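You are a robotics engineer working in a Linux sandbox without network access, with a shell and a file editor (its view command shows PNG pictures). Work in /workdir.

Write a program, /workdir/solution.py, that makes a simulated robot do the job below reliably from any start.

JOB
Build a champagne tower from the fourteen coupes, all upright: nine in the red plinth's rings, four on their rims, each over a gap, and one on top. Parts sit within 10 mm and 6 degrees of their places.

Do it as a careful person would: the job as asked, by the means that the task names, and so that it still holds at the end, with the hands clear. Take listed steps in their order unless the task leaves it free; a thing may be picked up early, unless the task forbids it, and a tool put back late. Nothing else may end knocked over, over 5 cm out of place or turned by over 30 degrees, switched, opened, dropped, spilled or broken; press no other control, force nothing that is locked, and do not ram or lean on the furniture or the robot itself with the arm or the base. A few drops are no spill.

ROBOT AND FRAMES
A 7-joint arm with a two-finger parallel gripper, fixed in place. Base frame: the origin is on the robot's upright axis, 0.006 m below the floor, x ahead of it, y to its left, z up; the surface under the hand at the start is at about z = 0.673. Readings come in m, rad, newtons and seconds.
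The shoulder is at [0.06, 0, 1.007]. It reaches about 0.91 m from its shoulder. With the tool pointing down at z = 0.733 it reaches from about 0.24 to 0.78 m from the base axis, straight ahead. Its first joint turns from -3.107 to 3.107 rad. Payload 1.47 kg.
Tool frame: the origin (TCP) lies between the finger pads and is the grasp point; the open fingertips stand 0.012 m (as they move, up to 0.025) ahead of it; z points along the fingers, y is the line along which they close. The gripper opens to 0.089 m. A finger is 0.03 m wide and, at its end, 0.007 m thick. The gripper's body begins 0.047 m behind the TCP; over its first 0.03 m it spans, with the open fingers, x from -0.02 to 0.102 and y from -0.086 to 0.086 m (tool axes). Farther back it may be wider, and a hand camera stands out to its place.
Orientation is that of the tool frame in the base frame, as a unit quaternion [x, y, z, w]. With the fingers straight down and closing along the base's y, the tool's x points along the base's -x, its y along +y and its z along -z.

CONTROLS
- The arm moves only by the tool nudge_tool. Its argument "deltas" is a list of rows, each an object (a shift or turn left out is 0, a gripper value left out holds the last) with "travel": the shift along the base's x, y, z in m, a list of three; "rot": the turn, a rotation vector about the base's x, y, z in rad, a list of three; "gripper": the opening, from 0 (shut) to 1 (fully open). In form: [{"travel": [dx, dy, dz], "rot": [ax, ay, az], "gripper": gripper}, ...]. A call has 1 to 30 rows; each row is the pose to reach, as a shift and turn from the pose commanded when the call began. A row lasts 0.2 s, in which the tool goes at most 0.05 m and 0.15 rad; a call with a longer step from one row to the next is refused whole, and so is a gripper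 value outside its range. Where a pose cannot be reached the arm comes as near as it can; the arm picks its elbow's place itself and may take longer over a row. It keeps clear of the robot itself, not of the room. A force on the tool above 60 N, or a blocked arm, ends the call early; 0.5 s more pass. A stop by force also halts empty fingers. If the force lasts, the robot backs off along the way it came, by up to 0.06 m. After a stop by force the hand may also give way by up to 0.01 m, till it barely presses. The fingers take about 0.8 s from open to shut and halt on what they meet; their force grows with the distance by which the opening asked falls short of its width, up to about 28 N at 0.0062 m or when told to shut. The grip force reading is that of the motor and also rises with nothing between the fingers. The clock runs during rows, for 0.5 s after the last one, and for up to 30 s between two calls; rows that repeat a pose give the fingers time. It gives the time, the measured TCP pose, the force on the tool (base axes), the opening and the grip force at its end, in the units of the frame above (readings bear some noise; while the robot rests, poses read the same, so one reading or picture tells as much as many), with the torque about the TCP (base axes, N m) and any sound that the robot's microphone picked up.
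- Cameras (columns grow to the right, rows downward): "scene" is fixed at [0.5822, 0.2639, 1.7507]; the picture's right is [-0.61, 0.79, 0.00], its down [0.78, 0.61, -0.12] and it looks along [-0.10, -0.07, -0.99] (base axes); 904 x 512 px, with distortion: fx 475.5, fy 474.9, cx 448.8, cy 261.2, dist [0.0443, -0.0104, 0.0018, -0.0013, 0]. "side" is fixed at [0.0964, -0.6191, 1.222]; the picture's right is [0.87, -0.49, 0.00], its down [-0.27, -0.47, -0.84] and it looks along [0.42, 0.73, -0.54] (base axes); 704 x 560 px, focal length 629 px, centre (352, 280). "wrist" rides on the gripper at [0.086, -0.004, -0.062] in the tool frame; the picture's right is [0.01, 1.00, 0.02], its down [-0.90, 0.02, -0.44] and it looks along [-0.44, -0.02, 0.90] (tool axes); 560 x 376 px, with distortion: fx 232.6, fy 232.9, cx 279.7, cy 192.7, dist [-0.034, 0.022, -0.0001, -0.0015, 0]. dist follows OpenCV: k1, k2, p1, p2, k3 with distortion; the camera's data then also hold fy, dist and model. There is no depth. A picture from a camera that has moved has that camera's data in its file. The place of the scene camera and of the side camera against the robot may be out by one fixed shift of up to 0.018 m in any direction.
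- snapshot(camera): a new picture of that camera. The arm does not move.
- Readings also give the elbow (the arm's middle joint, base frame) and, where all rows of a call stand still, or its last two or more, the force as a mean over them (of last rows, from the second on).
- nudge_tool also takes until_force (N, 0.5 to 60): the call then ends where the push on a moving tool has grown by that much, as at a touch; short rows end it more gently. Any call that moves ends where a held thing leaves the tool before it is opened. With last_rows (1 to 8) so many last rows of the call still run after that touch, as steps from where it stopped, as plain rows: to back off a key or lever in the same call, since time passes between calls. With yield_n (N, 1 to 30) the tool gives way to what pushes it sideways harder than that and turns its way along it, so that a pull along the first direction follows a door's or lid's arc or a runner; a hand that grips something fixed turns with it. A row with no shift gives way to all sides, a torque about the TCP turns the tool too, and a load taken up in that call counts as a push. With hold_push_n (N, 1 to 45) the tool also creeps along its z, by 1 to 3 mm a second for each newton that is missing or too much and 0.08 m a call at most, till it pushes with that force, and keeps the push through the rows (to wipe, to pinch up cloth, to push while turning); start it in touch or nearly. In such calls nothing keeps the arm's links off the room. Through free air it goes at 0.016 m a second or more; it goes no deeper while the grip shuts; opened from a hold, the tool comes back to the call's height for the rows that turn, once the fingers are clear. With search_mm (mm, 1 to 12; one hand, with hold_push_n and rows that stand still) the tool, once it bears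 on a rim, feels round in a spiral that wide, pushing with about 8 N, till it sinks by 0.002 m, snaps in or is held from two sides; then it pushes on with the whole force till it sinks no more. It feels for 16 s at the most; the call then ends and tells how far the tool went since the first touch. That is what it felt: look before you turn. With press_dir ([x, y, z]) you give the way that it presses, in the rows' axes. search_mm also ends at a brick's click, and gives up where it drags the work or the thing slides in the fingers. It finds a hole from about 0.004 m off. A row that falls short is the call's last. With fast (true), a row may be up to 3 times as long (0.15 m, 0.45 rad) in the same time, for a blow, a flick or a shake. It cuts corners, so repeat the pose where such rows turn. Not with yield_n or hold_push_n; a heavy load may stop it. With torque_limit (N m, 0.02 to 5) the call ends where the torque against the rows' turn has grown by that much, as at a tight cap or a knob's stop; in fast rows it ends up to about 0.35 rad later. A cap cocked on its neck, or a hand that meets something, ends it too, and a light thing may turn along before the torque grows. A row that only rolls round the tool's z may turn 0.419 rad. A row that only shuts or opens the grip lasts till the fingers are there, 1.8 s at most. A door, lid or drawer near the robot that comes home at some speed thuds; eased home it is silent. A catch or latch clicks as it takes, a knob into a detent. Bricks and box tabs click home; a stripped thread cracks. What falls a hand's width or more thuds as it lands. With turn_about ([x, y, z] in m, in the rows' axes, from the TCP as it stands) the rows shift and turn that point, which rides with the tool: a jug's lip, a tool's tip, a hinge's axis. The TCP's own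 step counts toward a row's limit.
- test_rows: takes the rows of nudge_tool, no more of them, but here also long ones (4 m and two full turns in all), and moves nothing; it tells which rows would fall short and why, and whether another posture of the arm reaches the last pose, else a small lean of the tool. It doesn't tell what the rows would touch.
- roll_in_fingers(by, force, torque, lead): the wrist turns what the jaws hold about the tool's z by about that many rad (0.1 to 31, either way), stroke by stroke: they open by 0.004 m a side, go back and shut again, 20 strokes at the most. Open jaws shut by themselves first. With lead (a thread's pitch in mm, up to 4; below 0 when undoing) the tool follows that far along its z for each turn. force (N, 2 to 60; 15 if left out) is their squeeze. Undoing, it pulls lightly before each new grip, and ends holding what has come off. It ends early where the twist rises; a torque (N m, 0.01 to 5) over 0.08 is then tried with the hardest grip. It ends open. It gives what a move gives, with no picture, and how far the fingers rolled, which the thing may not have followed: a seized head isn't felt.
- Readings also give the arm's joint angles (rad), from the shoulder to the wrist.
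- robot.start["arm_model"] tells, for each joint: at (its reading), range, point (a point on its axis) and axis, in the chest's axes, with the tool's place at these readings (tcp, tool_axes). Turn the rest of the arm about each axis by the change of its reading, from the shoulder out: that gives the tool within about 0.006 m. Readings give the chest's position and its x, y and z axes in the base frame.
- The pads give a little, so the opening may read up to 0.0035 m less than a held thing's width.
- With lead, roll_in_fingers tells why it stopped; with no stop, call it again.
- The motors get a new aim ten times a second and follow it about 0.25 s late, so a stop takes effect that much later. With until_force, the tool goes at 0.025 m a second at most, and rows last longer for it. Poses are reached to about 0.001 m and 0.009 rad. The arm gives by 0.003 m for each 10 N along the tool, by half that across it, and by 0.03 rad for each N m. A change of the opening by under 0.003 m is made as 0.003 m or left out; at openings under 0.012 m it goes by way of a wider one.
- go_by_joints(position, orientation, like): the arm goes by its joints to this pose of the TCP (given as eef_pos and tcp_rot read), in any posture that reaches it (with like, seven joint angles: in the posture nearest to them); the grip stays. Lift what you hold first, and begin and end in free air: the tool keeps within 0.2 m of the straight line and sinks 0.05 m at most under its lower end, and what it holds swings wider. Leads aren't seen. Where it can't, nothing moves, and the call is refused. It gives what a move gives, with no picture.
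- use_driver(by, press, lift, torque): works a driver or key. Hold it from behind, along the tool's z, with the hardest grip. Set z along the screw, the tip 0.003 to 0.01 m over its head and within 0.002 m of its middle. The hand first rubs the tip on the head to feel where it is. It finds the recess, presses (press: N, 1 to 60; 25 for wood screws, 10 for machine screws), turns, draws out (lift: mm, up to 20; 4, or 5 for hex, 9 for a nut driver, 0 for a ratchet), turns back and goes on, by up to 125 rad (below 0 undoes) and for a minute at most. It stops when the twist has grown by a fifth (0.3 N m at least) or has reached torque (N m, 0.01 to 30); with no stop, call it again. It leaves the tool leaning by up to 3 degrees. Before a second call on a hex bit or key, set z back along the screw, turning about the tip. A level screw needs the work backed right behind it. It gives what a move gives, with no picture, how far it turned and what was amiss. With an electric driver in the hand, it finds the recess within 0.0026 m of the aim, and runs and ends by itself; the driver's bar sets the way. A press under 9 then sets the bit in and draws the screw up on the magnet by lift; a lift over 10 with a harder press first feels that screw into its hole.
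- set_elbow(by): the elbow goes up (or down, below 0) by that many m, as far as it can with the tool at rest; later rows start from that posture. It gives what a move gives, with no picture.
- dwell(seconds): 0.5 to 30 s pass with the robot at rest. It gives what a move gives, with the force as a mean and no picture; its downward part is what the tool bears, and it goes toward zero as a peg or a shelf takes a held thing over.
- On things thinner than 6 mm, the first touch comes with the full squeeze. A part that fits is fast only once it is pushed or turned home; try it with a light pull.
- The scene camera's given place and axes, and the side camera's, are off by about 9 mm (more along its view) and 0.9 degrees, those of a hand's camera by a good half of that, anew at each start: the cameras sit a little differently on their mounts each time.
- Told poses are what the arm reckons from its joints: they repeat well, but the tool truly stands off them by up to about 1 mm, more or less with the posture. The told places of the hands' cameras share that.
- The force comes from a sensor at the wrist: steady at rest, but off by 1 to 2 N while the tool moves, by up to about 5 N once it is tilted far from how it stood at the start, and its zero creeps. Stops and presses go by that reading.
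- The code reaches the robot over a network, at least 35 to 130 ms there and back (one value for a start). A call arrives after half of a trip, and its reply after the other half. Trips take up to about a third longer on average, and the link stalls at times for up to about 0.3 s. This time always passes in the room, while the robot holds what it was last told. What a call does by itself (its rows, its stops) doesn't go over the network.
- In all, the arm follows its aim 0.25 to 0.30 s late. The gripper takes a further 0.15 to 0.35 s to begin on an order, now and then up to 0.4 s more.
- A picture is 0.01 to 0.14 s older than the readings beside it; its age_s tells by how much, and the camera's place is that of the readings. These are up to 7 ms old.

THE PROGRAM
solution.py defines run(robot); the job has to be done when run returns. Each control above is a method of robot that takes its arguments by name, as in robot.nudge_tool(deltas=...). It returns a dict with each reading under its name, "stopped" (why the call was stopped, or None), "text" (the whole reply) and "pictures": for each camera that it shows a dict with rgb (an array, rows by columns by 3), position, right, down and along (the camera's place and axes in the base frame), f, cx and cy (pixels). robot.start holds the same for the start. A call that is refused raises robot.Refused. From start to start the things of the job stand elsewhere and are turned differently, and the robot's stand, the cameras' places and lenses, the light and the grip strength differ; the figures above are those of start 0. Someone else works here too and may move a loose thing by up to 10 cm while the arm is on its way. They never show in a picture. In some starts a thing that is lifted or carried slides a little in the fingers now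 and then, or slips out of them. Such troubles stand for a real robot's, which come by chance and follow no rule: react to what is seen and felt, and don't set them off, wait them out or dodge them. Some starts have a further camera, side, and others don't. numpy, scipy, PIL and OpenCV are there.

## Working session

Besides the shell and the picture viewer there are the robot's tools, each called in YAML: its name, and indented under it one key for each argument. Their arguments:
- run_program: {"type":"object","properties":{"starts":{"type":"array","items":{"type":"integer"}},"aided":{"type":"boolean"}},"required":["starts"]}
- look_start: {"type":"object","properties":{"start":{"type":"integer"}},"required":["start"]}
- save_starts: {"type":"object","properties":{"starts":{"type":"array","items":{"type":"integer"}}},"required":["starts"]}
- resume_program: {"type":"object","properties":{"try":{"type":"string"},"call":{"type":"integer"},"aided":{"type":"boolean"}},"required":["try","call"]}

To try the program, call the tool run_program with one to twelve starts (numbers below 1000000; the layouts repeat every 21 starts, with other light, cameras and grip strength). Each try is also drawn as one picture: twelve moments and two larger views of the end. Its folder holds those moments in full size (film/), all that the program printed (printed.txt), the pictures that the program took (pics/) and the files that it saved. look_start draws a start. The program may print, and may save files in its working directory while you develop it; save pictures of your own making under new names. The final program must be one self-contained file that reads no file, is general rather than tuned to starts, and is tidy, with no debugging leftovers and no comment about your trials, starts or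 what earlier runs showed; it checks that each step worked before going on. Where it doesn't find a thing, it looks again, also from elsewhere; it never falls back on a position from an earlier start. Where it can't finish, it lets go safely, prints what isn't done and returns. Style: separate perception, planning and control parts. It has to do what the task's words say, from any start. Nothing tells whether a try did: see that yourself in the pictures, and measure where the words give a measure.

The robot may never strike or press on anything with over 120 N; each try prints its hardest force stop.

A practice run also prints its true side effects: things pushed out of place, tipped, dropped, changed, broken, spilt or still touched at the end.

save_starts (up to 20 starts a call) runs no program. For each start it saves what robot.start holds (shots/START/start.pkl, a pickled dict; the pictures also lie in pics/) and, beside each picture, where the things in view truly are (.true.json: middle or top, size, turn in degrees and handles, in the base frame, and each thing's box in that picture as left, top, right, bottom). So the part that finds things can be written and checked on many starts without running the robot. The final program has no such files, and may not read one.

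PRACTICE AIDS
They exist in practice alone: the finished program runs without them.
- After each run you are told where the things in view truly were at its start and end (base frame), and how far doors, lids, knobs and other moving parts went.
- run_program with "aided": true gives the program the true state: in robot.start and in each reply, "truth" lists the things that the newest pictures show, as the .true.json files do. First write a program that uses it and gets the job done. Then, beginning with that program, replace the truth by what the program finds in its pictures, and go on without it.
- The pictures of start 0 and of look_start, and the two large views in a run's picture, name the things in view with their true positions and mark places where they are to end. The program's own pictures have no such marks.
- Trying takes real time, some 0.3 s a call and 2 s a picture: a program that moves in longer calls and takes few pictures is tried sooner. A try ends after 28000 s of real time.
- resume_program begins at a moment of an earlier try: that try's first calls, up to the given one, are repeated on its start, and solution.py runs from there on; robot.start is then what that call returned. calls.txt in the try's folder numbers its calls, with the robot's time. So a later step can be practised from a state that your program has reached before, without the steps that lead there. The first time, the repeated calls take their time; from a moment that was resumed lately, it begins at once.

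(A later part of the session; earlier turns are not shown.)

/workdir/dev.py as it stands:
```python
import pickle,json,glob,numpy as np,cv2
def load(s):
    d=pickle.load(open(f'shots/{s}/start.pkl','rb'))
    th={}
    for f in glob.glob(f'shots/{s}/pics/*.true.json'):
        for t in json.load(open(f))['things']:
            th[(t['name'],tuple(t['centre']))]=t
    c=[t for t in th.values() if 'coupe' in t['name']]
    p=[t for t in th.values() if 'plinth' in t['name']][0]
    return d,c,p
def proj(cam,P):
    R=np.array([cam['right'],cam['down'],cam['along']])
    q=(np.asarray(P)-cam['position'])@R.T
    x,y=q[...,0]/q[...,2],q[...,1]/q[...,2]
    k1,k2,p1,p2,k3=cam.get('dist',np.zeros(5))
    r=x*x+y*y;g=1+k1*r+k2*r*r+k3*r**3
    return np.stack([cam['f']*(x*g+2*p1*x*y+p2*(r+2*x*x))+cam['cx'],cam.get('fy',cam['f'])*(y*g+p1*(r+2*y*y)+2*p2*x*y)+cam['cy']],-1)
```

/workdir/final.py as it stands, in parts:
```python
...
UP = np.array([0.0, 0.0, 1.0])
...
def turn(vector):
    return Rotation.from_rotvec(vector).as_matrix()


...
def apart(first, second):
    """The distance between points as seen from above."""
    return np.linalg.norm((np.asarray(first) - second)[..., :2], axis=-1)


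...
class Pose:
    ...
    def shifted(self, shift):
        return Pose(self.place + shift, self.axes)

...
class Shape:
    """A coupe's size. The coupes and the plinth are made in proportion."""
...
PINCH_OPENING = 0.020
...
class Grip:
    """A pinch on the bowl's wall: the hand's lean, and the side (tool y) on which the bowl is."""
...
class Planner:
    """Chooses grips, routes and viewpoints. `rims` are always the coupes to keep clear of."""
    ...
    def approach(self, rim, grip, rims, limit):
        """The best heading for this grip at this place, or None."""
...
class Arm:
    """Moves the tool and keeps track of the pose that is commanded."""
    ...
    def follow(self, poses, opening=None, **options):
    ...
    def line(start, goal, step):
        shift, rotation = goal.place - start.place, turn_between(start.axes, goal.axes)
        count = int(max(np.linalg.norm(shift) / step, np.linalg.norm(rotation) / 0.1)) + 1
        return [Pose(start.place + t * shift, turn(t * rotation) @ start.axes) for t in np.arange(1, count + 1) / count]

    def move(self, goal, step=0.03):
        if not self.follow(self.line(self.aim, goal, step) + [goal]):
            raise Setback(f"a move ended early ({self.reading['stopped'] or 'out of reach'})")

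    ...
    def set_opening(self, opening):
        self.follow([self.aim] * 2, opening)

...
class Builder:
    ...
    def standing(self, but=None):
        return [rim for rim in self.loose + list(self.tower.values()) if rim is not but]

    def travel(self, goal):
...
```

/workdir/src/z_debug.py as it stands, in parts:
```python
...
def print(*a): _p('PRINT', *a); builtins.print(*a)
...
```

View /tmp/v.png

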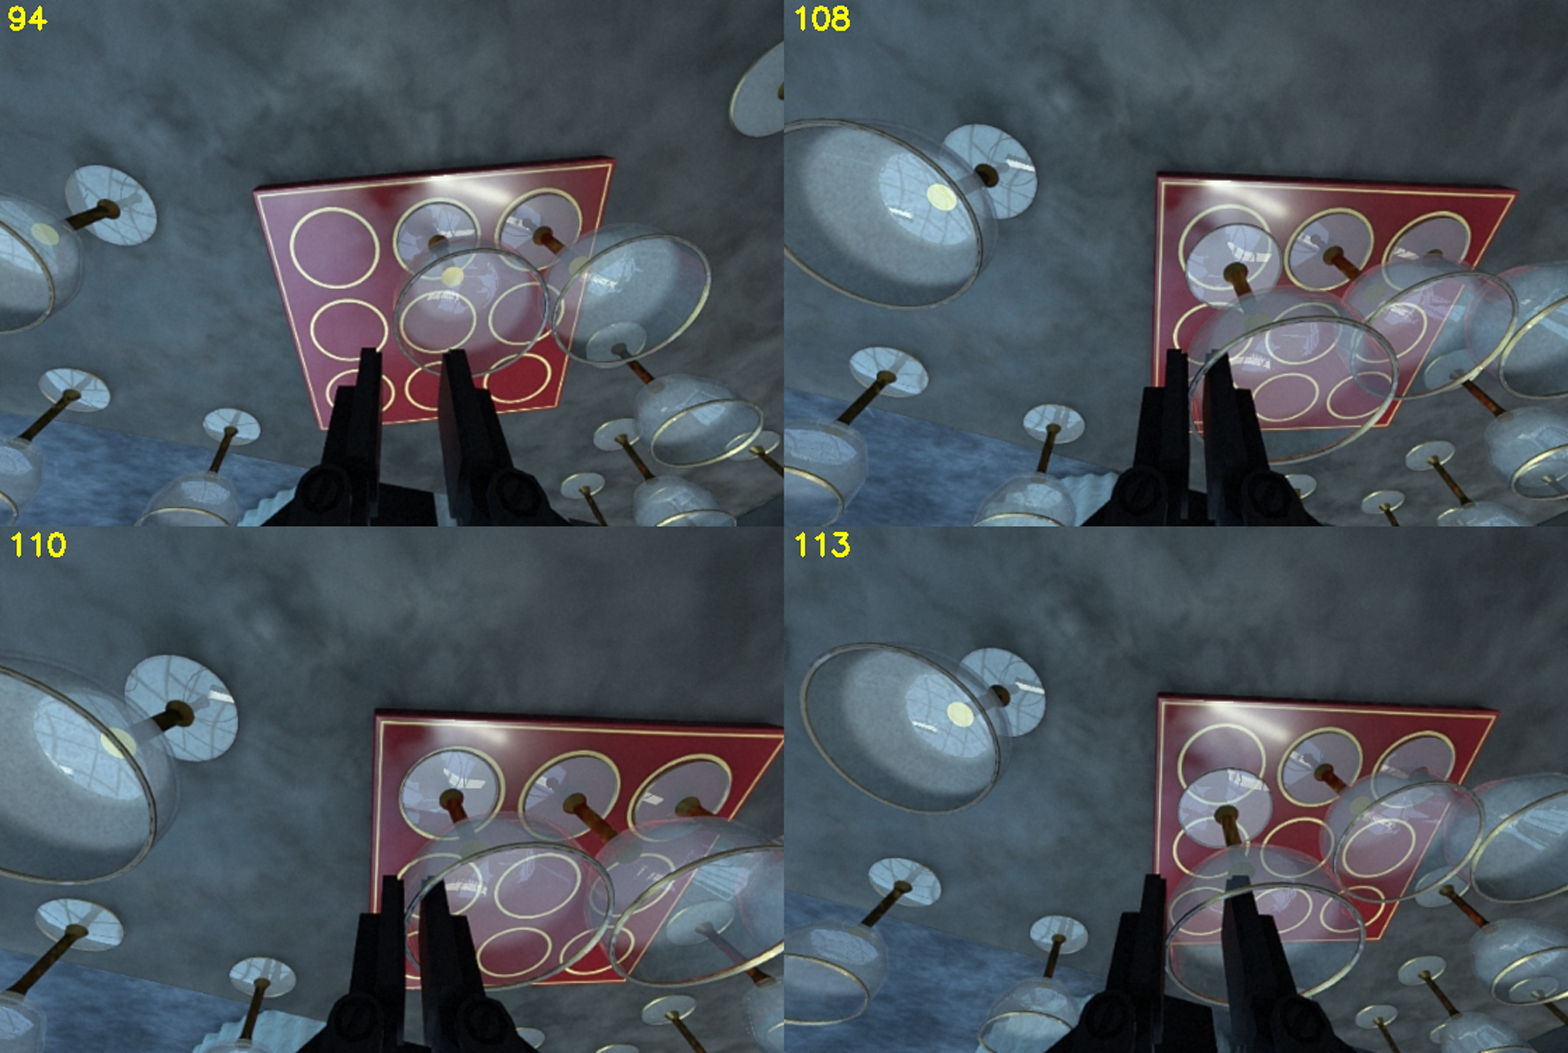

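```bash
cd /workdir && awk '$1>=109 && $1<=120' runs/007_start0/out.txt | cut -c1-520; sed -n 105,115p runs/007_start0/calls.txt | cut -c1-200; ls runs/007_start0/pics | head -5; ls exp; python3 - <<'E'
import pickle, cv2, numpy as np
d = pickle.load(open('/workdir/runs/007_start0/log.pkl','rb'))
ims=[]
for e in d['log']:
    if e['n'] in (101,105,110,113):
        im = cv2.imdecode(e['pic']['rgb'], 1)[..., ::-1]
        ims.append(cv2.resize(im[230:376,230:370],None,fx=5,fy=5,interpolation=cv2.INTER_CUBIC))
        t=min((t for t in e['truth'] if 'coupe' in t['name']), key=lambda t: np.linalg.norm(np.array(t['centre'])-e['eef_pos']))
        print(e['n'], e['eef_pos'], e['tcp_rot'], t)
cv2.imwrite('/tmp/v.png', np.vstack([np.hstack(ims[:2]),np.hstack(ims[2:])]))
E
```

```text
 109  154.8   . nudge 1.8 [0.567, 0.2728, 0.7965] F [-0.4, 0.2, 0.3] op 0.0063 q [0.5, 0.6, 0.0, 1.7, -0.1, 0.8, 0.1] stopped in row 16: the force on the tool changed by as much as was asked; the commanded po EXTRA {'stopped in row 16': "the force on the tool changed by as much as was asked; the commanded pose now lies on the row's line, as far along as the tool got"}
 110  154.8 held moved [0.1, 0.2, 0.3] turned 0.1 tilt 0.3 sup 0.56 true-est [0.9, 1.0, 0.6] tilt 0
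 111  156.6   . nudge  [0.5671, 0.2729, 0.7966] F [0.3, 0.4, 0.2] op 0.0199 q [0.5, 0.6, 0.0, 1.7, -0.1, 0.8, 0.1]  
 112  158.5   . nudge  [0.5673, 0.272, 0.8409] F [0.3, 0.1, -1.6] op 0.0199 q [0.5, 0.5, 0.0, 1.7, -0.1, 0.9, 0.1]  
 113  158.5 stand [3.0, 2.1, 0.0] sup 0.17 true-est [-14.8, -0.9, 44.5] tilt 3
 113  158.5 PRINT Looking again: the coupe is not seen in its place.
 114  159.7   . nudge  [0.5673, 0.272, 0.8407] F [0.1, 0.1, -1.2] op 0.0199 q [0.5, 0.5, 0.0, 1.7, -0.1, 0.9, 0.1]  
 115  161.6   . nudge  [0.5674, 0.2721, 0.8869] F [0.0, 0.4, -1.4] op 0.0199 q [0.5, 0.4, 0.0, 1.7, -0.1, 1.1, 0.1]  
 116  164.4   . go_by  [0.5613, 0.2374, 0.9963] F [0.1, 0.2, -0.8] op 0.0199 q [0.5, 0.3, -0.0, 1.6, 0.0, 1.3, 1.9]  EXTRA {'heard': 'thud'}
 119  167.9   . go_by  [0.599, 0.2547, 0.9961] F [-0.5, 0.3, -0.3] op 0.0199 q [0.4, 0.4, 0.0, 1.4, -0.0, 1.3, 0.6]  
105 147.3 s snapshot
106 148.5 s nudge_tool
107 150.6 s nudge_tool
108 150.7 s snapshot
109 154.8 s nudge_tool
110 155.0 s snapshot
111 156.6 s nudge_tool
112 158.5 s nudge_tool
113 158.6 s snapshot
114 159.7 s nudge_tool
115 161.6 s nudge_tool
000_scene.json
000_scene.png
000_side.json
000_side.png
000_wrist.json
base.py
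cal.pkl
p1.py
pic.py
t1.py
t2.py
t3.py
t4.py
t5.py
101 [0.734, 0.0018, 0.7942] [0.768, 0.64, -0.001, -0.001] {'name': 'champagne coupe', 'centre': [0.763, -0.005, 0.734], 'size': [0.071, 0.069, 0.095], 'yaw': 167.0, 'tilt': 3, 'foot_top_z': [0.684, 0.783]}
105 [0.5659, 0.2706, 0.9195] [0.976, 0.216, 0.004, 0.023] {'name': 'champagne coupe', 'centre': [0.58, 0.242, 0.859], 'size': [0.071, 0.069, 0.095], 'yaw': 112.0, 'tilt': 2, 'foot_top_z': [0.81, 0.908]}
110 [0.567, 0.2728, 0.7965] [0.975, 0.217, -0.004, 0.039] {'name': 'champagne coupe', 'centre': [0.581, 0.242, 0.736], 'size': [0.071, 0.069, 0.095], 'yaw': 112.0, 'tilt': 0, 'foot_top_z': [0.689, 0.784]}
113 [0.5673, 0.272, 0.8409] [0.975, 0.217, -0.004, 0.038] {'name': 'champagne coupe', 'centre': [0.568, 0.242, 0.781], 'size': [0.071, 0.069, 0.095], 'yaw': 77.0, 'tilt': 3, 'foot_top_z': [0.731, 0.83]}
```

View /tmp/v.png

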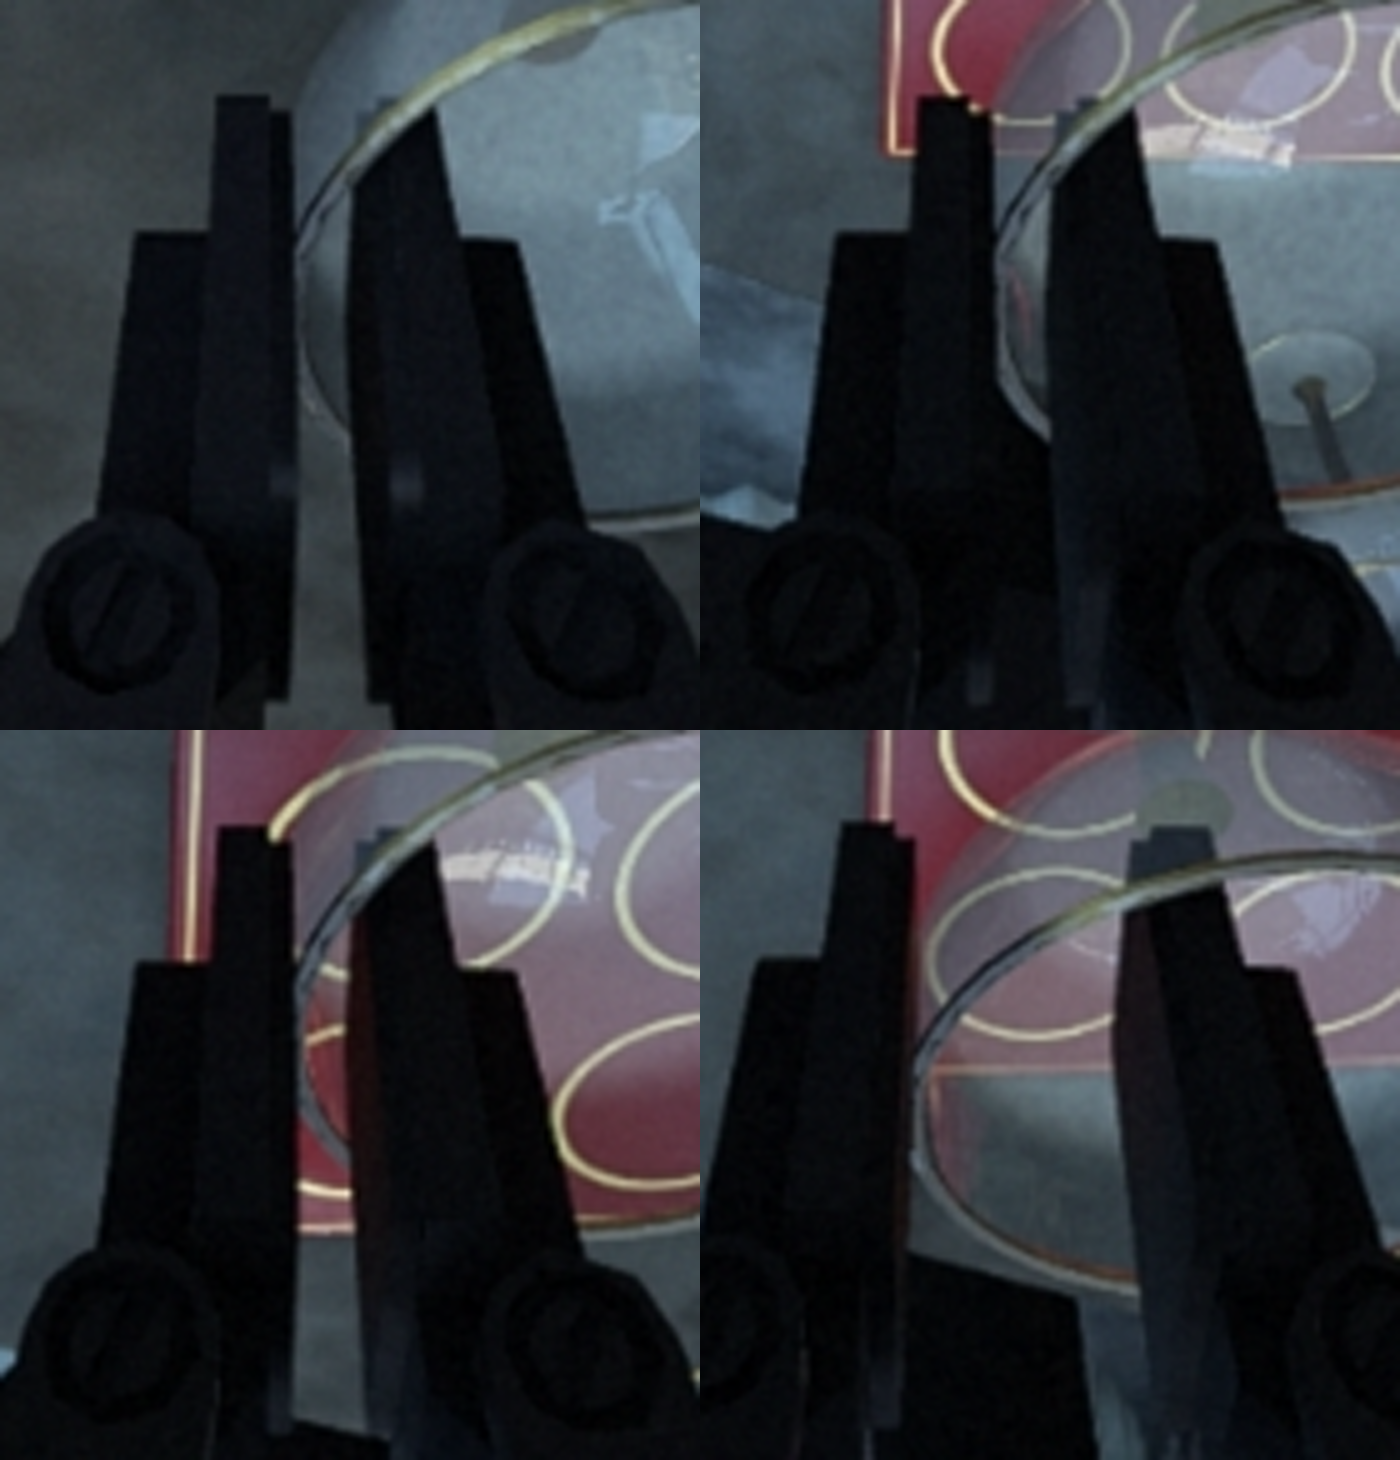

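```bash
cd /workdir && python3 - <<'E'
from dev import *
for s in range(21):
    st, c, p = load(s)
    print(s, c[0]['size'], end=' | ')
print()
for s in range(21,40):
    st, c, p = load(s)
    print(s, c[0]['size'], end=' | ')
E
cat > exp/g0.py <<'E'


# ---- grip experiments with the truth
def setup(robot):
    b = Builder(robot)
    truth = robot.start['truth']
    cs = [t for t in truth if 'coupe' in t['name']]
    pl = [t for t in truth if 'plinth' in t['name']][0]
    H = cs[0]['size'][2]
    b.shape = Shape(0.303 * pl['size'][0], H)
    b.loose = [np.array(t['centre']) + H / 2 * UP for t in cs]
    b.planner = Planner(b.arm.kinematics, b.shape, b.loose[0][2])
    b.arm.set_opening(PINCH_OPENING)
    return b
def true_of(truth, p):
    return min((t for t in truth if 'coupe' in t['name']), key=lambda t: apart(t['centre'], p))
OUT = open('out.txt', 'w')
def P(*a): print(*a, file=OUT, flush=True)
E
cat > exp/g1.py <<'E'
def run(robot):
    b = setup(robot); arm = b.arm; H = b.shape.height
    rim = min(b.loose, key=lambda r: abs(apart(r, arm.kinematics.shoulder) - 0.5))
    grip = Grip(0.0, 1)
    ap = b.planner.approach(rim, grip, b.standing(but=rim), 0.642)
    b.travel(grip.pose(rim, ap.heading, b.shape).shifted(0.05 * UP))
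    truth = robot.snapshot(camera='wrist')['truth']
    for dh in (0, 6, 12):
        for ask in (11, 10, 9, 8.5, 8, 7.5, 7, 6, 0):
            t = true_of(truth, rim); rim = np.array(t['centre']) + H / 2 * UP
            pose = grip.pose(rim, ap.heading + np.radians(dh), b.shape)
            arm.move(pose, 0.01)
            arm.set_opening(ask / 1000); r1 = arm.reading
            arm.move(pose.shifted(0.012 * UP), 0.004); r2 = arm.reading
            t2 = true_of(r2['truth'], rim)
            arm.move(pose, 0.004)
            arm.set_opening(0.02)
            truth = arm.reading['truth']; t3 = true_of(truth, rim)
            P(dh, ask, 'op', r1['opening'], r2['opening'], 'gf', r1['grip_force'], r2['grip_force'], 'F', r2['ft_force'], 'M', r2['moment'], t['centre'], t['yaw'], '->', t2['centre'], t2['tilt'], t2['yaw'], '->', t3['centre'], t3['yaw'])
E
cat final.py exp/g0.py exp/g1.py > solution.py
```

```text
0 [0.071, 0.069, 0.095] | 1 [0.083, 0.081, 0.113] | 2 [0.068, 0.067, 0.087] | 3 [0.086, 0.084, 0.097] | 4 [0.073, 0.071, 0.109] | 5 [0.085, 0.083, 0.107] | 6 [0.08, 0.078, 0.094] | 7 [0.081, 0.079, 0.104] | 8 [0.081, 0.079, 0.092] | 9 [0.086, 0.084, 0.091] | 10 [0.068, 0.066, 0.094] | 11 [0.078, 0.076, 0.102] | 12 [0.082, 0.08, 0.115] | 13 [0.078, 0.076, 0.11] | 14 [0.071, 0.069, 0.097] | 15 [0.078, 0.076, 0.091] | 16 [0.071, 0.069, 0.09] | 17 [0.075, 0.073, 0.089] | 18 [0.088, 0.085, 0.099] | 19 [0.09, 0.088, 0.11] | 20 [0.077, 0.075, 0.091] | 
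21 [0.071, 0.069, 0.095] | 22 [0.083, 0.081, 0.113] | 23 [0.068, 0.067, 0.087] | 24 [0.086, 0.084, 0.097] | 25 [0.073, 0.071, 0.109] | 26 [0.085, 0.083, 0.107] | 27 [0.08, 0.078, 0.094] | 28 [0.081, 0.079, 0.104] | 29 [0.081, 0.079, 0.092] | 30 [0.086, 0.084, 0.091] | 31 [0.068, 0.066, 0.094] | 32 [0.078, 0.076, 0.102] | 33 [0.082, 0.08, 0.115] | 34 [0.078, 0.076, 0.11] | 35 [0.071, 0.069, 0.097] | 36 [0.078, 0.076, 0.091] | 37 [0.071, 0.069, 0.09] | 38 [0.075, 0.073, 0.089] | 39 [0.088, 0.085, 0.099] | 
```

run_program:
  starts: [0]
  aided: true

```text
start 0: the program ran to its end; ended at 212 s after 139 calls; force stops 0; side effects: the hand isn't clear of toast coupe14; picture: runs/008_start0/film.png
truly, at the start (base frame, m): red plinth middle [0.541, 0.144, 0.681], turned -68.0 degrees; champagne coupe middle [0.367, 0.434, 0.721], turned 71.0 degrees; champagne coupe middle [0.333, -0.001, 0.721], turned 6.0 degrees; champagne coupe middle [0.663, 0.522, 0.721], turned 85.0 degrees; champagne coupe middle [0.348, -0.276, 0.721], turned 10.0 degrees; champagne coupe middle [0.562, 0.392, 0.721], turned 117.0 degrees; champagne coupe middle [0.554, -0.035, 0.721], turned -92.0 degrees; champagne coupe middle [0.411, 0.567, 0.721], turned -172.0 degrees; champagne coupe middle [0.343, -0.139, 0.721], turned -160.0 degrees; champagne coupe middle [0.351, 0.294, 0.721], turned 108.0 degrees; champagne coupe middle [0.442, -0.121, 0.721], turned 21.0 degrees; champagne coupe middle [0.696, 0.356, 0.721], turned 76.0 degrees; champagne coupe middle [0.765, -0.005, 0.721], turned 167.0 degrees; champagne coupe middle [0.537, 0.538, 0.721], turned 163.0 degrees; champagne coupe middle [0.468, -0.291, 0.721], turned -67.0 degrees
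truly, at the end (base frame, m): red plinth middle [0.541, 0.144, 0.681], turned -68.0 degrees; champagne coupe middle [0.367, 0.434, 0.721], turned 71.0 degrees; champagne coupe middle [0.333, -0.001, 0.721], turned 6.0 degrees; champagne coupe middle [0.663, 0.522, 0.721], turned 85.0 degrees; champagne coupe middle [0.348, -0.276, 0.721], turned 10.0 degrees; champagne coupe middle [0.562, 0.392, 0.721], turned 117.0 degrees; champagne coupe middle [0.554, -0.035, 0.721], turned -92.0 degrees; champagne coupe middle [0.411, 0.567, 0.721], turned -172.0 degrees; champagne coupe middle [0.343, -0.139, 0.721], turned -160.0 degrees; champagne coupe middle [0.351, 0.294, 0.721], turned 108.0 degrees; champagne coupe middle [0.442, -0.121, 0.721], turned 21.0 degrees; champagne coupe middle [0.696, 0.356, 0.721], turned 76.0 degrees; champagne coupe middle [0.765, -0.005, 0.721], turned 167.0 degrees; champagne coupe middle [0.537, 0.538, 0.721], turned 163.0 degrees; champagne coupe middle [0.485, -0.292, 0.721], turned -51.0 degrees; lantern post middle [0.377, -0.659, 0.807], turned -95.0 degrees
```

```bash
cd /workdir; cat runs/008_start0/out.txt
```

```text
0 11 op 0.0107 0.0107 gf 0.0 0.0 F [0.1, 0.2, -0.5] M [-0.03, 0.02, 0.0] [0.468, -0.291, 0.721] -67.0 -> [0.468, -0.291, 0.721] 0 -67.0 -> [0.468, -0.291, 0.721] -67.0
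0 10 op 0.0101 0.0101 gf 0.1 0.1 F [-0.3, 0.4, -0.6] M [-0.05, -0.04, -0.01] [0.468, -0.291, 0.721] -67.0 -> [0.468, -0.291, 0.721] 0 -67.0 -> [0.468, -0.291, 0.721] -67.0
0 9 op 0.008 0.008 gf 0.1 0.0 F [0.2, 0.3, -0.6] M [-0.04, 0.03, -0.01] [0.468, -0.291, 0.721] -67.0 -> [0.469, -0.291, 0.721] 0 -67.0 -> [0.469, -0.291, 0.721] -67.0
0 8.5 op 0.008 0.008 gf 0.0 0.1 F [0.3, 0.5, -0.4] M [-0.07, 0.03, -0.01] [0.469, -0.291, 0.721] -67.0 -> [0.469, -0.291, 0.721] 0 -67.0 -> [0.469, -0.291, 0.721] -67.0
0 8 op 0.0084 0.0084 gf 0.1 0.0 F [0.3, -0.1, -0.2] M [0.02, 0.04, -0.01] [0.469, -0.291, 0.721] -67.0 -> [0.469, -0.291, 0.721] 0 -67.0 -> [0.469, -0.291, 0.721] -67.0
0 7.5 op 0.0076 0.0067 gf 2.0 0.0 F [-0.6, 0.3, -0.4] M [-0.03, -0.1, -0.01] [0.469, -0.291, 0.721] -67.0 -> [0.47, -0.292, 0.721] 0 -66.0 -> [0.47, -0.291, 0.721] -66.0
0 7 op 0.0071 0.0071 gf 1.8 1.2 F [0.1, 0.2, -2.0] M [0.0, -0.01, -0.01] [0.47, -0.291, 0.721] -66.0 -> [0.474, -0.286, 0.727] 8 -64.0 -> [0.471, -0.291, 0.721] -64.0
0 6 op 0.0071 0.0067 gf 23.1 22.6 F [0.4, 0.2, -1.4] M [0.01, 0.03, -0.01] [0.471, -0.291, 0.721] -64.0 -> [0.473, -0.289, 0.731] 3 -62.0 -> [0.473, -0.291, 0.721] -60.0
0 0 op 0.0067 0.0067 gf 28.1 28.2 F [0.2, 0.6, -1.9] M [-0.05, 0.01, -0.01] [0.473, -0.291, 0.721] -60.0 -> [0.475, -0.29, 0.731] 2 -60.0 -> [0.474, -0.291, 0.721] -61.0
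6 11 op 0.0107 0.0107 gf 0.2 0.0 F [0.0, 0.0, -0.6] M [0.0, 0.0, -0.01] [0.474, -0.291, 0.721] -61.0 -> [0.474, -0.291, 0.721] 0 -61.0 -> [0.474, -0.291, 0.721] -61.0
6 10 op 0.0101 0.0101 gf 0.0 0.1 F [0.0, 0.3, -0.9] M [-0.04, 0.0, -0.01] [0.474, -0.291, 0.721] -61.0 -> [0.474, -0.291, 0.721] 0 -61.0 -> [0.474, -0.291, 0.721] -61.0
6 9 op 0.008 0.008 gf 0.1 0.0 F [-0.3, 0.3, -0.5] M [-0.04, -0.05, -0.01] [0.474, -0.291, 0.721] -61.0 -> [0.475, -0.291, 0.721] 0 -60.0 -> [0.475, -0.291, 0.721] -60.0
6 8.5 op 0.008 0.008 gf 0.1 0.1 F [0.2, 0.6, -0.5] M [-0.08, 0.03, -0.02] [0.475, -0.291, 0.721] -60.0 -> [0.475, -0.291, 0.721] 0 -60.0 -> [0.475, -0.291, 0.721] -60.0
6 8 op 0.0084 0.0084 gf 0.1 0.1 F [-0.4, 0.7, -0.3] M [-0.11, -0.05, -0.02] [0.475, -0.291, 0.721] -60.0 -> [0.475, -0.291, 0.721] 0 -60.0 -> [0.475, -0.291, 0.721] -60.0
6 7.5 op 0.0076 0.0071 gf 2.7 1.4 F [0.1, 0.6, -1.7] M [-0.08, 0.0, -0.01] [0.475, -0.291, 0.721] -60.0 -> [0.479, -0.285, 0.727] 8 -59.0 -> [0.476, -0.291, 0.721] -59.0
6 7 op 0.0071 0.0071 gf 1.7 1.2 F [-0.2, 0.3, -1.4] M [-0.02, -0.03, -0.02] [0.476, -0.291, 0.721] -59.0 -> [0.479, -0.285, 0.727] 8 -58.0 -> [0.477, -0.291, 0.721] -58.0
6 6 op 0.0067 0.0067 gf 21.7 21.8 F [0.1, 0.6, -1.6] M [-0.07, 0.0, -0.02] [0.477, -0.291, 0.721] -58.0 -> [0.479, -0.289, 0.732] 3 -58.0 -> [0.479, -0.291, 0.721] -57.0
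6 0 op 0.0071 0.0067 gf 27.8 27.9 F [-0.2, 0.8, -1.4] M [-0.1, -0.06, -0.02] [0.479, -0.291, 0.721] -57.0 -> [0.48, -0.29, 0.732] 2 -57.0 -> [0.481, -0.291, 0.721] -56.0
12 11 op 0.0111 0.0111 gf 0.1 0.0 F [-0.3, 0.3, -0.7] M [-0.06, -0.05, -0.02] [0.481, -0.291, 0.721] -56.0 -> [0.481, -0.291, 0.721] 0 -56.0 -> [0.481, -0.291, 0.721] -56.0
12 10 op 0.0101 0.0101 gf 0.1 0.1 F [-0.4, 0.3, -0.5] M [-0.06, -0.07, -0.01] [0.481, -0.291, 0.721] -56.0 -> [0.481, -0.291, 0.721] 0 -56.0 -> [0.481, -0.291, 0.721] -56.0
12 9 op 0.008 0.008 gf 0.0 0.1 F [-0.4, 0.4, -0.6] M [-0.07, -0.07, -0.01] [0.481, -0.291, 0.721] -56.0 -> [0.481, -0.291, 0.721] 0 -55.0 -> [0.481, -0.291, 0.721] -55.0
12 8.5 op 0.0084 0.0084 gf 0.1 0.0 F [0.1, 0.2, -0.4] M [-0.03, 0.01, -0.01] [0.481, -0.291, 0.721] -55.0 -> [0.481, -0.291, 0.721] 0 -55.0 -> [0.481, -0.291, 0.721] -55.0
12 8 op 0.0084 0.0084 gf 0.0 0.1 F [-0.1, 0.5, -0.5] M [-0.07, -0.03, -0.01] [0.481, -0.291, 0.721] -55.0 -> [0.481, -0.291, 0.721] 0 -55.0 -> [0.481, -0.291, 0.721] -55.0
12 7.5 op 0.0076 0.0071 gf 0.4 0.0 F [0.1, -0.1, -0.7] M [0.02, 0.01, -0.01] [0.481, -0.291, 0.721] -55.0 -> [0.481, -0.291, 0.721] 0 -55.0 -> [0.481, -0.291, 0.721] -55.0
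12 7 op 0.0076 0.0067 gf 1.0 0.1 F [-0.3, 0.4, -0.7] M [-0.07, -0.06, 0.0] [0.481, -0.291, 0.721] -55.0 -> [0.481, -0.291, 0.721] 0 -54.0 -> [0.482, -0.291, 0.721] -55.0
12 6 op 0.0071 0.0067 gf 22.5 21.8 F [0.3, -0.2, -1.6] M [0.06, 0.03, -0.01] [0.482, -0.291, 0.721] -55.0 -> [0.483, -0.29, 0.731] 3 -53.0 -> [0.484, -0.292, 0.721] -53.0
12 0 op 0.0071 0.0067 gf 27.9 28.1 F [0.1, 0.6, -1.4] M [-0.06, -0.01, -0.01] [0.484, -0.292, 0.721] -53.0 -> [0.485, -0.29, 0.731] 3 -51.0 -> [0.485, -0.292, 0.721] -51.0
```

```bash
cd /workdir && cat > exp/g2.py <<'E'
def run(robot):
    b = setup(robot); arm = b.arm; H = b.shape.height; K = arm.kinematics
    P('shape', b.shape)
    for lean in (0, 40):
        grip = Grip(np.radians(lean), 1)
        opts = []
        for r in b.loose:
            ap = b.planner.approach(r, grip, b.standing(but=r), 0.62)
            if ap: opts.append((ap.cost - 3 * min(apart(o, r) for o in b.standing(but=r)), r, ap))
        _, rim, ap = min(opts, key=lambda o: o[0])
        b.travel(grip.pose(rim, ap.heading, b.shape).shifted(0.05 * UP))
        truth = robot.snapshot(camera='wrist')['truth']
        for ask in (0, 5):
            for want in np.arange(0, 25.7, 2.14):
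                t = true_of(truth, rim); rim = np.array(t['centre']) + H / 2 * UP
                if t['tilt'] > 5: P('TIPPED'); return
                h0 = np.degrees(ap.heading)
                h = h0 + ((t['yaw'] + want - h0 + 12.857) % 25.714 - 12.857)
                pose = grip.pose(rim, np.radians(h), b.shape)
                arm.follow(Arm.line(arm.aim, pose.shifted(0.02 * UP), 0.02) + Arm.line(pose.shifted(0.02 * UP), pose, 0.008))
                arm.set_opening(ask / 1000); r1 = arm.reading
                up = pose.shifted(0.02 * UP)
                wig = [Pose(up.place + 0.015 * (1 - np.cos(a)) * UP, turn(0.12 * np.sin(a) * UP) @ up.axes) for a in np.linspace(0, 6 * np.pi, 24)]
                arm.follow(Arm.line(pose, up, 0.005) + wig); r2 = arm.reading
                t2 = true_of(r2['truth'], rim)
                arm.move(pose.shifted(0.001 * UP), 0.005); r3 = arm.reading; t3 = true_of(r3['truth'], rim)
                arm.set_opening(0.02); t4 = true_of(arm.reading['truth'], rim)
                arm.move(up, 0.01)
                truth = arm.reading['truth']; t5 = true_of(truth, rim)
                P(lean, ask, 'ph %4.1f' % want, 'op', [round(1000 * r['opening'], 1) for r in (r1, r2, r3)], 'gf', [r['grip_force'] for r in (r1, r2, r3)], 'tilt', t2['tilt'], 'dz %.0f' % (1000 * (t2['centre'][2] - t['centre'][2]) - 20), 'dyaw', t2['yaw'] - t['yaw'],
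                  'release %.0f' % (1000 * apart(t4['centre'], np.array(t3['centre']))), t4['yaw'] - t3['yaw'], 'STUCK' if t5['centre'][2] - t['centre'][2] > 0.002 else '')
                if t5['centre'][2] - t['centre'][2] > 0.002:
                    arm.move(pose.shifted(-0.002 * UP), 0.005); arm.set_opening(0.035); arm.set_opening(0.02); arm.move(up, 0.01)
                    truth = arm.reading['truth']; P('   after', true_of(truth, rim))
        arm.move(arm.aim.shifted(0.03 * UP))
E
cat final.py exp/g0.py exp/g2.py > solution.py
```

```text
(no output)
```

run_program:
  starts: [0,11,19]
  aided: true

```text
start 0: the program ran to its end; ended at 754 s after 321 calls; force stops 0; side effects: none; picture: runs/009_start0/film.png
truly, at the start (base frame, m): red plinth middle [0.541, 0.144, 0.681], turned -68.0 degrees; champagne coupe middle [0.367, 0.434, 0.721], turned 71.0 degrees; champagne coupe middle [0.333, -0.001, 0.721], turned 6.0 degrees; champagne coupe middle [0.663, 0.522, 0.721], turned 85.0 degrees; champagne coupe middle [0.348, -0.276, 0.721], turned 10.0 degrees; champagne coupe middle [0.562, 0.392, 0.721], turned 117.0 degrees; champagne coupe middle [0.554, -0.035, 0.721], turned -92.0 degrees; champagne coupe middle [0.411, 0.567, 0.721], turned -172.0 degrees; champagne coupe middle [0.343, -0.139, 0.721], turned -160.0 degrees; champagne coupe middle [0.351, 0.294, 0.721], turned 108.0 degrees; champagne coupe middle [0.442, -0.121, 0.721], turned 21.0 degrees; champagne coupe middle [0.696, 0.356, 0.721], turned 76.0 degrees; champagne coupe middle [0.765, -0.005, 0.721], turned 167.0 degrees; champagne coupe middle [0.537, 0.538, 0.721], turned 163.0 degrees; champagne coupe middle [0.468, -0.291, 0.721], turned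 -67.0 degrees
truly, at the end (base frame, m): red plinth middle [0.541, 0.144, 0.681], turned -68.0 degrees; champagne coupe middle [0.367, 0.434, 0.721], turned 71.0 degrees; champagne coupe middle [0.333, -0.001, 0.721], turned 6.0 degrees; champagne coupe middle [0.663, 0.522, 0.721], turned 85.0 degrees; champagne coupe middle [0.348, -0.276, 0.721], turned 10.0 degrees; champagne coupe middle [0.562, 0.392, 0.721], turned 117.0 degrees; champagne coupe middle [0.563, -0.05, 0.721], turned -75.0 degrees; champagne coupe middle [0.411, 0.567, 0.721], turned -172.0 degrees; champagne coupe middle [0.343, -0.139, 0.721], turned -160.0 degrees; champagne coupe middle [0.351, 0.294, 0.721], turned 108.0 degrees; champagne coupe middle [0.442, -0.121, 0.721], turned 21.0 degrees; champagne coupe middle [0.696, 0.356, 0.721], turned 76.0 degrees; champagne coupe middle [0.762, 0.007, 0.721], turned -123.0 degrees; champagne coupe middle [0.537, 0.538, 0.721], turned 163.0 degrees; champagne coupe middle [0.468, -0.291, 0.721], turned -67.0 degrees

start 11: the program ran to its end; ended at 748 s after 321 calls; force stops 0; side effects: none; picture: runs/009_start11/film.png
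truly, at the start (base frame, m): red plinth middle [0.514, 0.233, 0.768], turned -93.0 degrees; champagne coupe middle [0.32, 0.143, 0.811], turned 61.0 degrees; champagne coupe middle [0.372, -0.007, 0.811], turned -171.0 degrees; champagne coupe middle [0.291, 0.365, 0.811], turned -56.0 degrees; champagne coupe middle [0.501, 0.006, 0.811], turned -78.0 degrees; champagne coupe middle [0.733, 0.392, 0.811], turned 90.0 degrees; champagne coupe middle [0.669, 0.051, 0.811], turned -65.0 degrees; champagne coupe middle [0.313, 0.494, 0.811], turned 171.0 degrees; champagne coupe middle [0.38, -0.157, 0.811], turned -40.0 degrees; champagne coupe middle [0.336, 0.675, 0.811], turned 120.0 degrees; champagne coupe middle [0.548, -0.095, 0.811], turned 178.0 degrees; champagne coupe middle [0.508, 0.523, 0.811], turned -167.0 degrees; champagne coupe middle [0.659, -0.138, 0.811], turned -141.0 degrees; champagne coupe middle [0.522, 0.699, 0.811], turned 142.0 degrees; champagne coupe middle [0.509, -0.199, 0.811], turned -44.0 degrees
truly, at the end (base frame, m): red plinth middle [0.514, 0.233, 0.768], turned -93.0 degrees; champagne coupe middle [0.32, 0.143, 0.811], turned 61.0 degrees; champagne coupe middle [0.372, -0.007, 0.811], turned -171.0 degrees; champagne coupe middle [0.291, 0.365, 0.811], turned -56.0 degrees; champagne coupe middle [0.501, 0.006, 0.811], turned -78.0 degrees; champagne coupe middle [0.733, 0.392, 0.811], turned 90.0 degrees; champagne coupe middle [0.665, -0.023, 0.811], turned -93.0 degrees; champagne coupe middle [0.313, 0.494, 0.811], turned 171.0 degrees; champagne coupe middle [0.38, -0.157, 0.811], turned -40.0 degrees; champagne coupe middle [0.336, 0.675, 0.811], turned 120.0 degrees; champagne coupe middle [0.548, -0.095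, 0.811], turned 178.0 degrees; champagne coupe middle [0.508, 0.523, 0.811], turned -167.0 degrees; champagne coupe middle [0.659, -0.138, 0.811], turned -141.0 degrees; champagne coupe middle [0.522, 0.699, 0.811], turned 142.0 degrees; champagne coupe middle [0.509, -0.199, 0.811], turned -44.0 degrees

start 19: the program crashed; ended at 291 s after 116 calls; force stops 0; side effects: toast coupe13 is still touched; picture: runs/009_start19/film.png
truly, at the start (base frame, m): red plinth middle [0.431, 0.109, 0.856], turned -47.0 degrees; champagne coupe middle [0.093, 0.234, 0.902], turned -39.0 degrees; champagne coupe middle [0.528, -0.144, 0.902], turned -154.0 degrees; champagne coupe middle [0.521, 0.408, 0.902], turned 139.0 degrees; champagne coupe middle [0.884, -0.064, 0.902], turned -81.0 degrees; champagne coupe middle [0.186, 0.174, 0.902], turned 46.0 degrees; champagne coupe middle [0.685, 0.0, 0.902], turned 129.0 degrees; champagne coupe middle [0.258, 0.316, 0.902], turned -153.0 degrees; champagne coupe middle [0.58, -0.275, 0.902], turned -141.0 degrees; champagne coupe middle [0.192, 0.526, 0.902], turned -53.0 degrees; champagne coupe middle [0.694, -0.188, 0.902], turned 130.0 degrees; champagne coupe middle [0.351, 0.46, 0.902], turned -169.0 degrees; champagne coupe middle [0.681, 0.216, 0.902], turned -170.0 degrees; champagne coupe middle [0.024, 0.409, 0.902], turned 140.0 degrees; champagne coupe middle [0.779, -0.265, 0.902], turned 94.0 degrees
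truly, at the end (base frame, m): red plinth middle [0.431, 0.109, 0.856], turned -47.0 degrees; champagne coupe middle [0.093, 0.234, 0.902], turned -39.0 degrees; champagne coupe middle [0.528, -0.144, 0.902], turned -154.0 degrees; champagne coupe middle [0.521, 0.408, 0.902], turned 139.0 degrees; champagne coupe middle [0.884, -0.064, 0.902], turned -81.0 degrees; champagne coupe middle [0.186, 0.174, 0.902], turned 46.0 degrees; champagne coupe middle [0.685, 0.0, 0.902], turned 129.0 degrees; champagne coupe middle [0.258, 0.316, 0.902], turned -153.0 degrees; champagne coupe middle [0.58, -0.275, 0.902], turned -141.0 degrees; champagne coupe middle [0.192, 0.526, 0.902], turned -53.0 degrees; champagne coupe middle [0.694, -0.188, 0.902], turned 130.0 degrees; champagne coupe middle [0.351, 0.46, 0.902], turned -169.0 degrees; champagne coupe middle [0.681, 0.216, 0.902], turned -170.0 degrees; champagne coupe middle [0.019, 0.415, 0.903], turned 140.0 degrees; champagne coupe middle [0.779, -0.265, 0.902], turned 94.0 degrees
Traceback (most recent call last):
  File "solution.py", line 1109, in run
    arm.move(pose.shifted(0.001 * UP), 0.005); r3 = arm.reading; t3 = true_of(r3['truth'], rim)
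    ~~~~~~~~^^^^^^^^^^^^^^^^^^^^^^^^^^^^^^^^^
  File "solution.py", line 701, in move
    raise Setback(f"a move ended early ({self.reading['stopped'] or 'out of reach'})")
<run_path>.Setback: a move ended early (out of reach)
```

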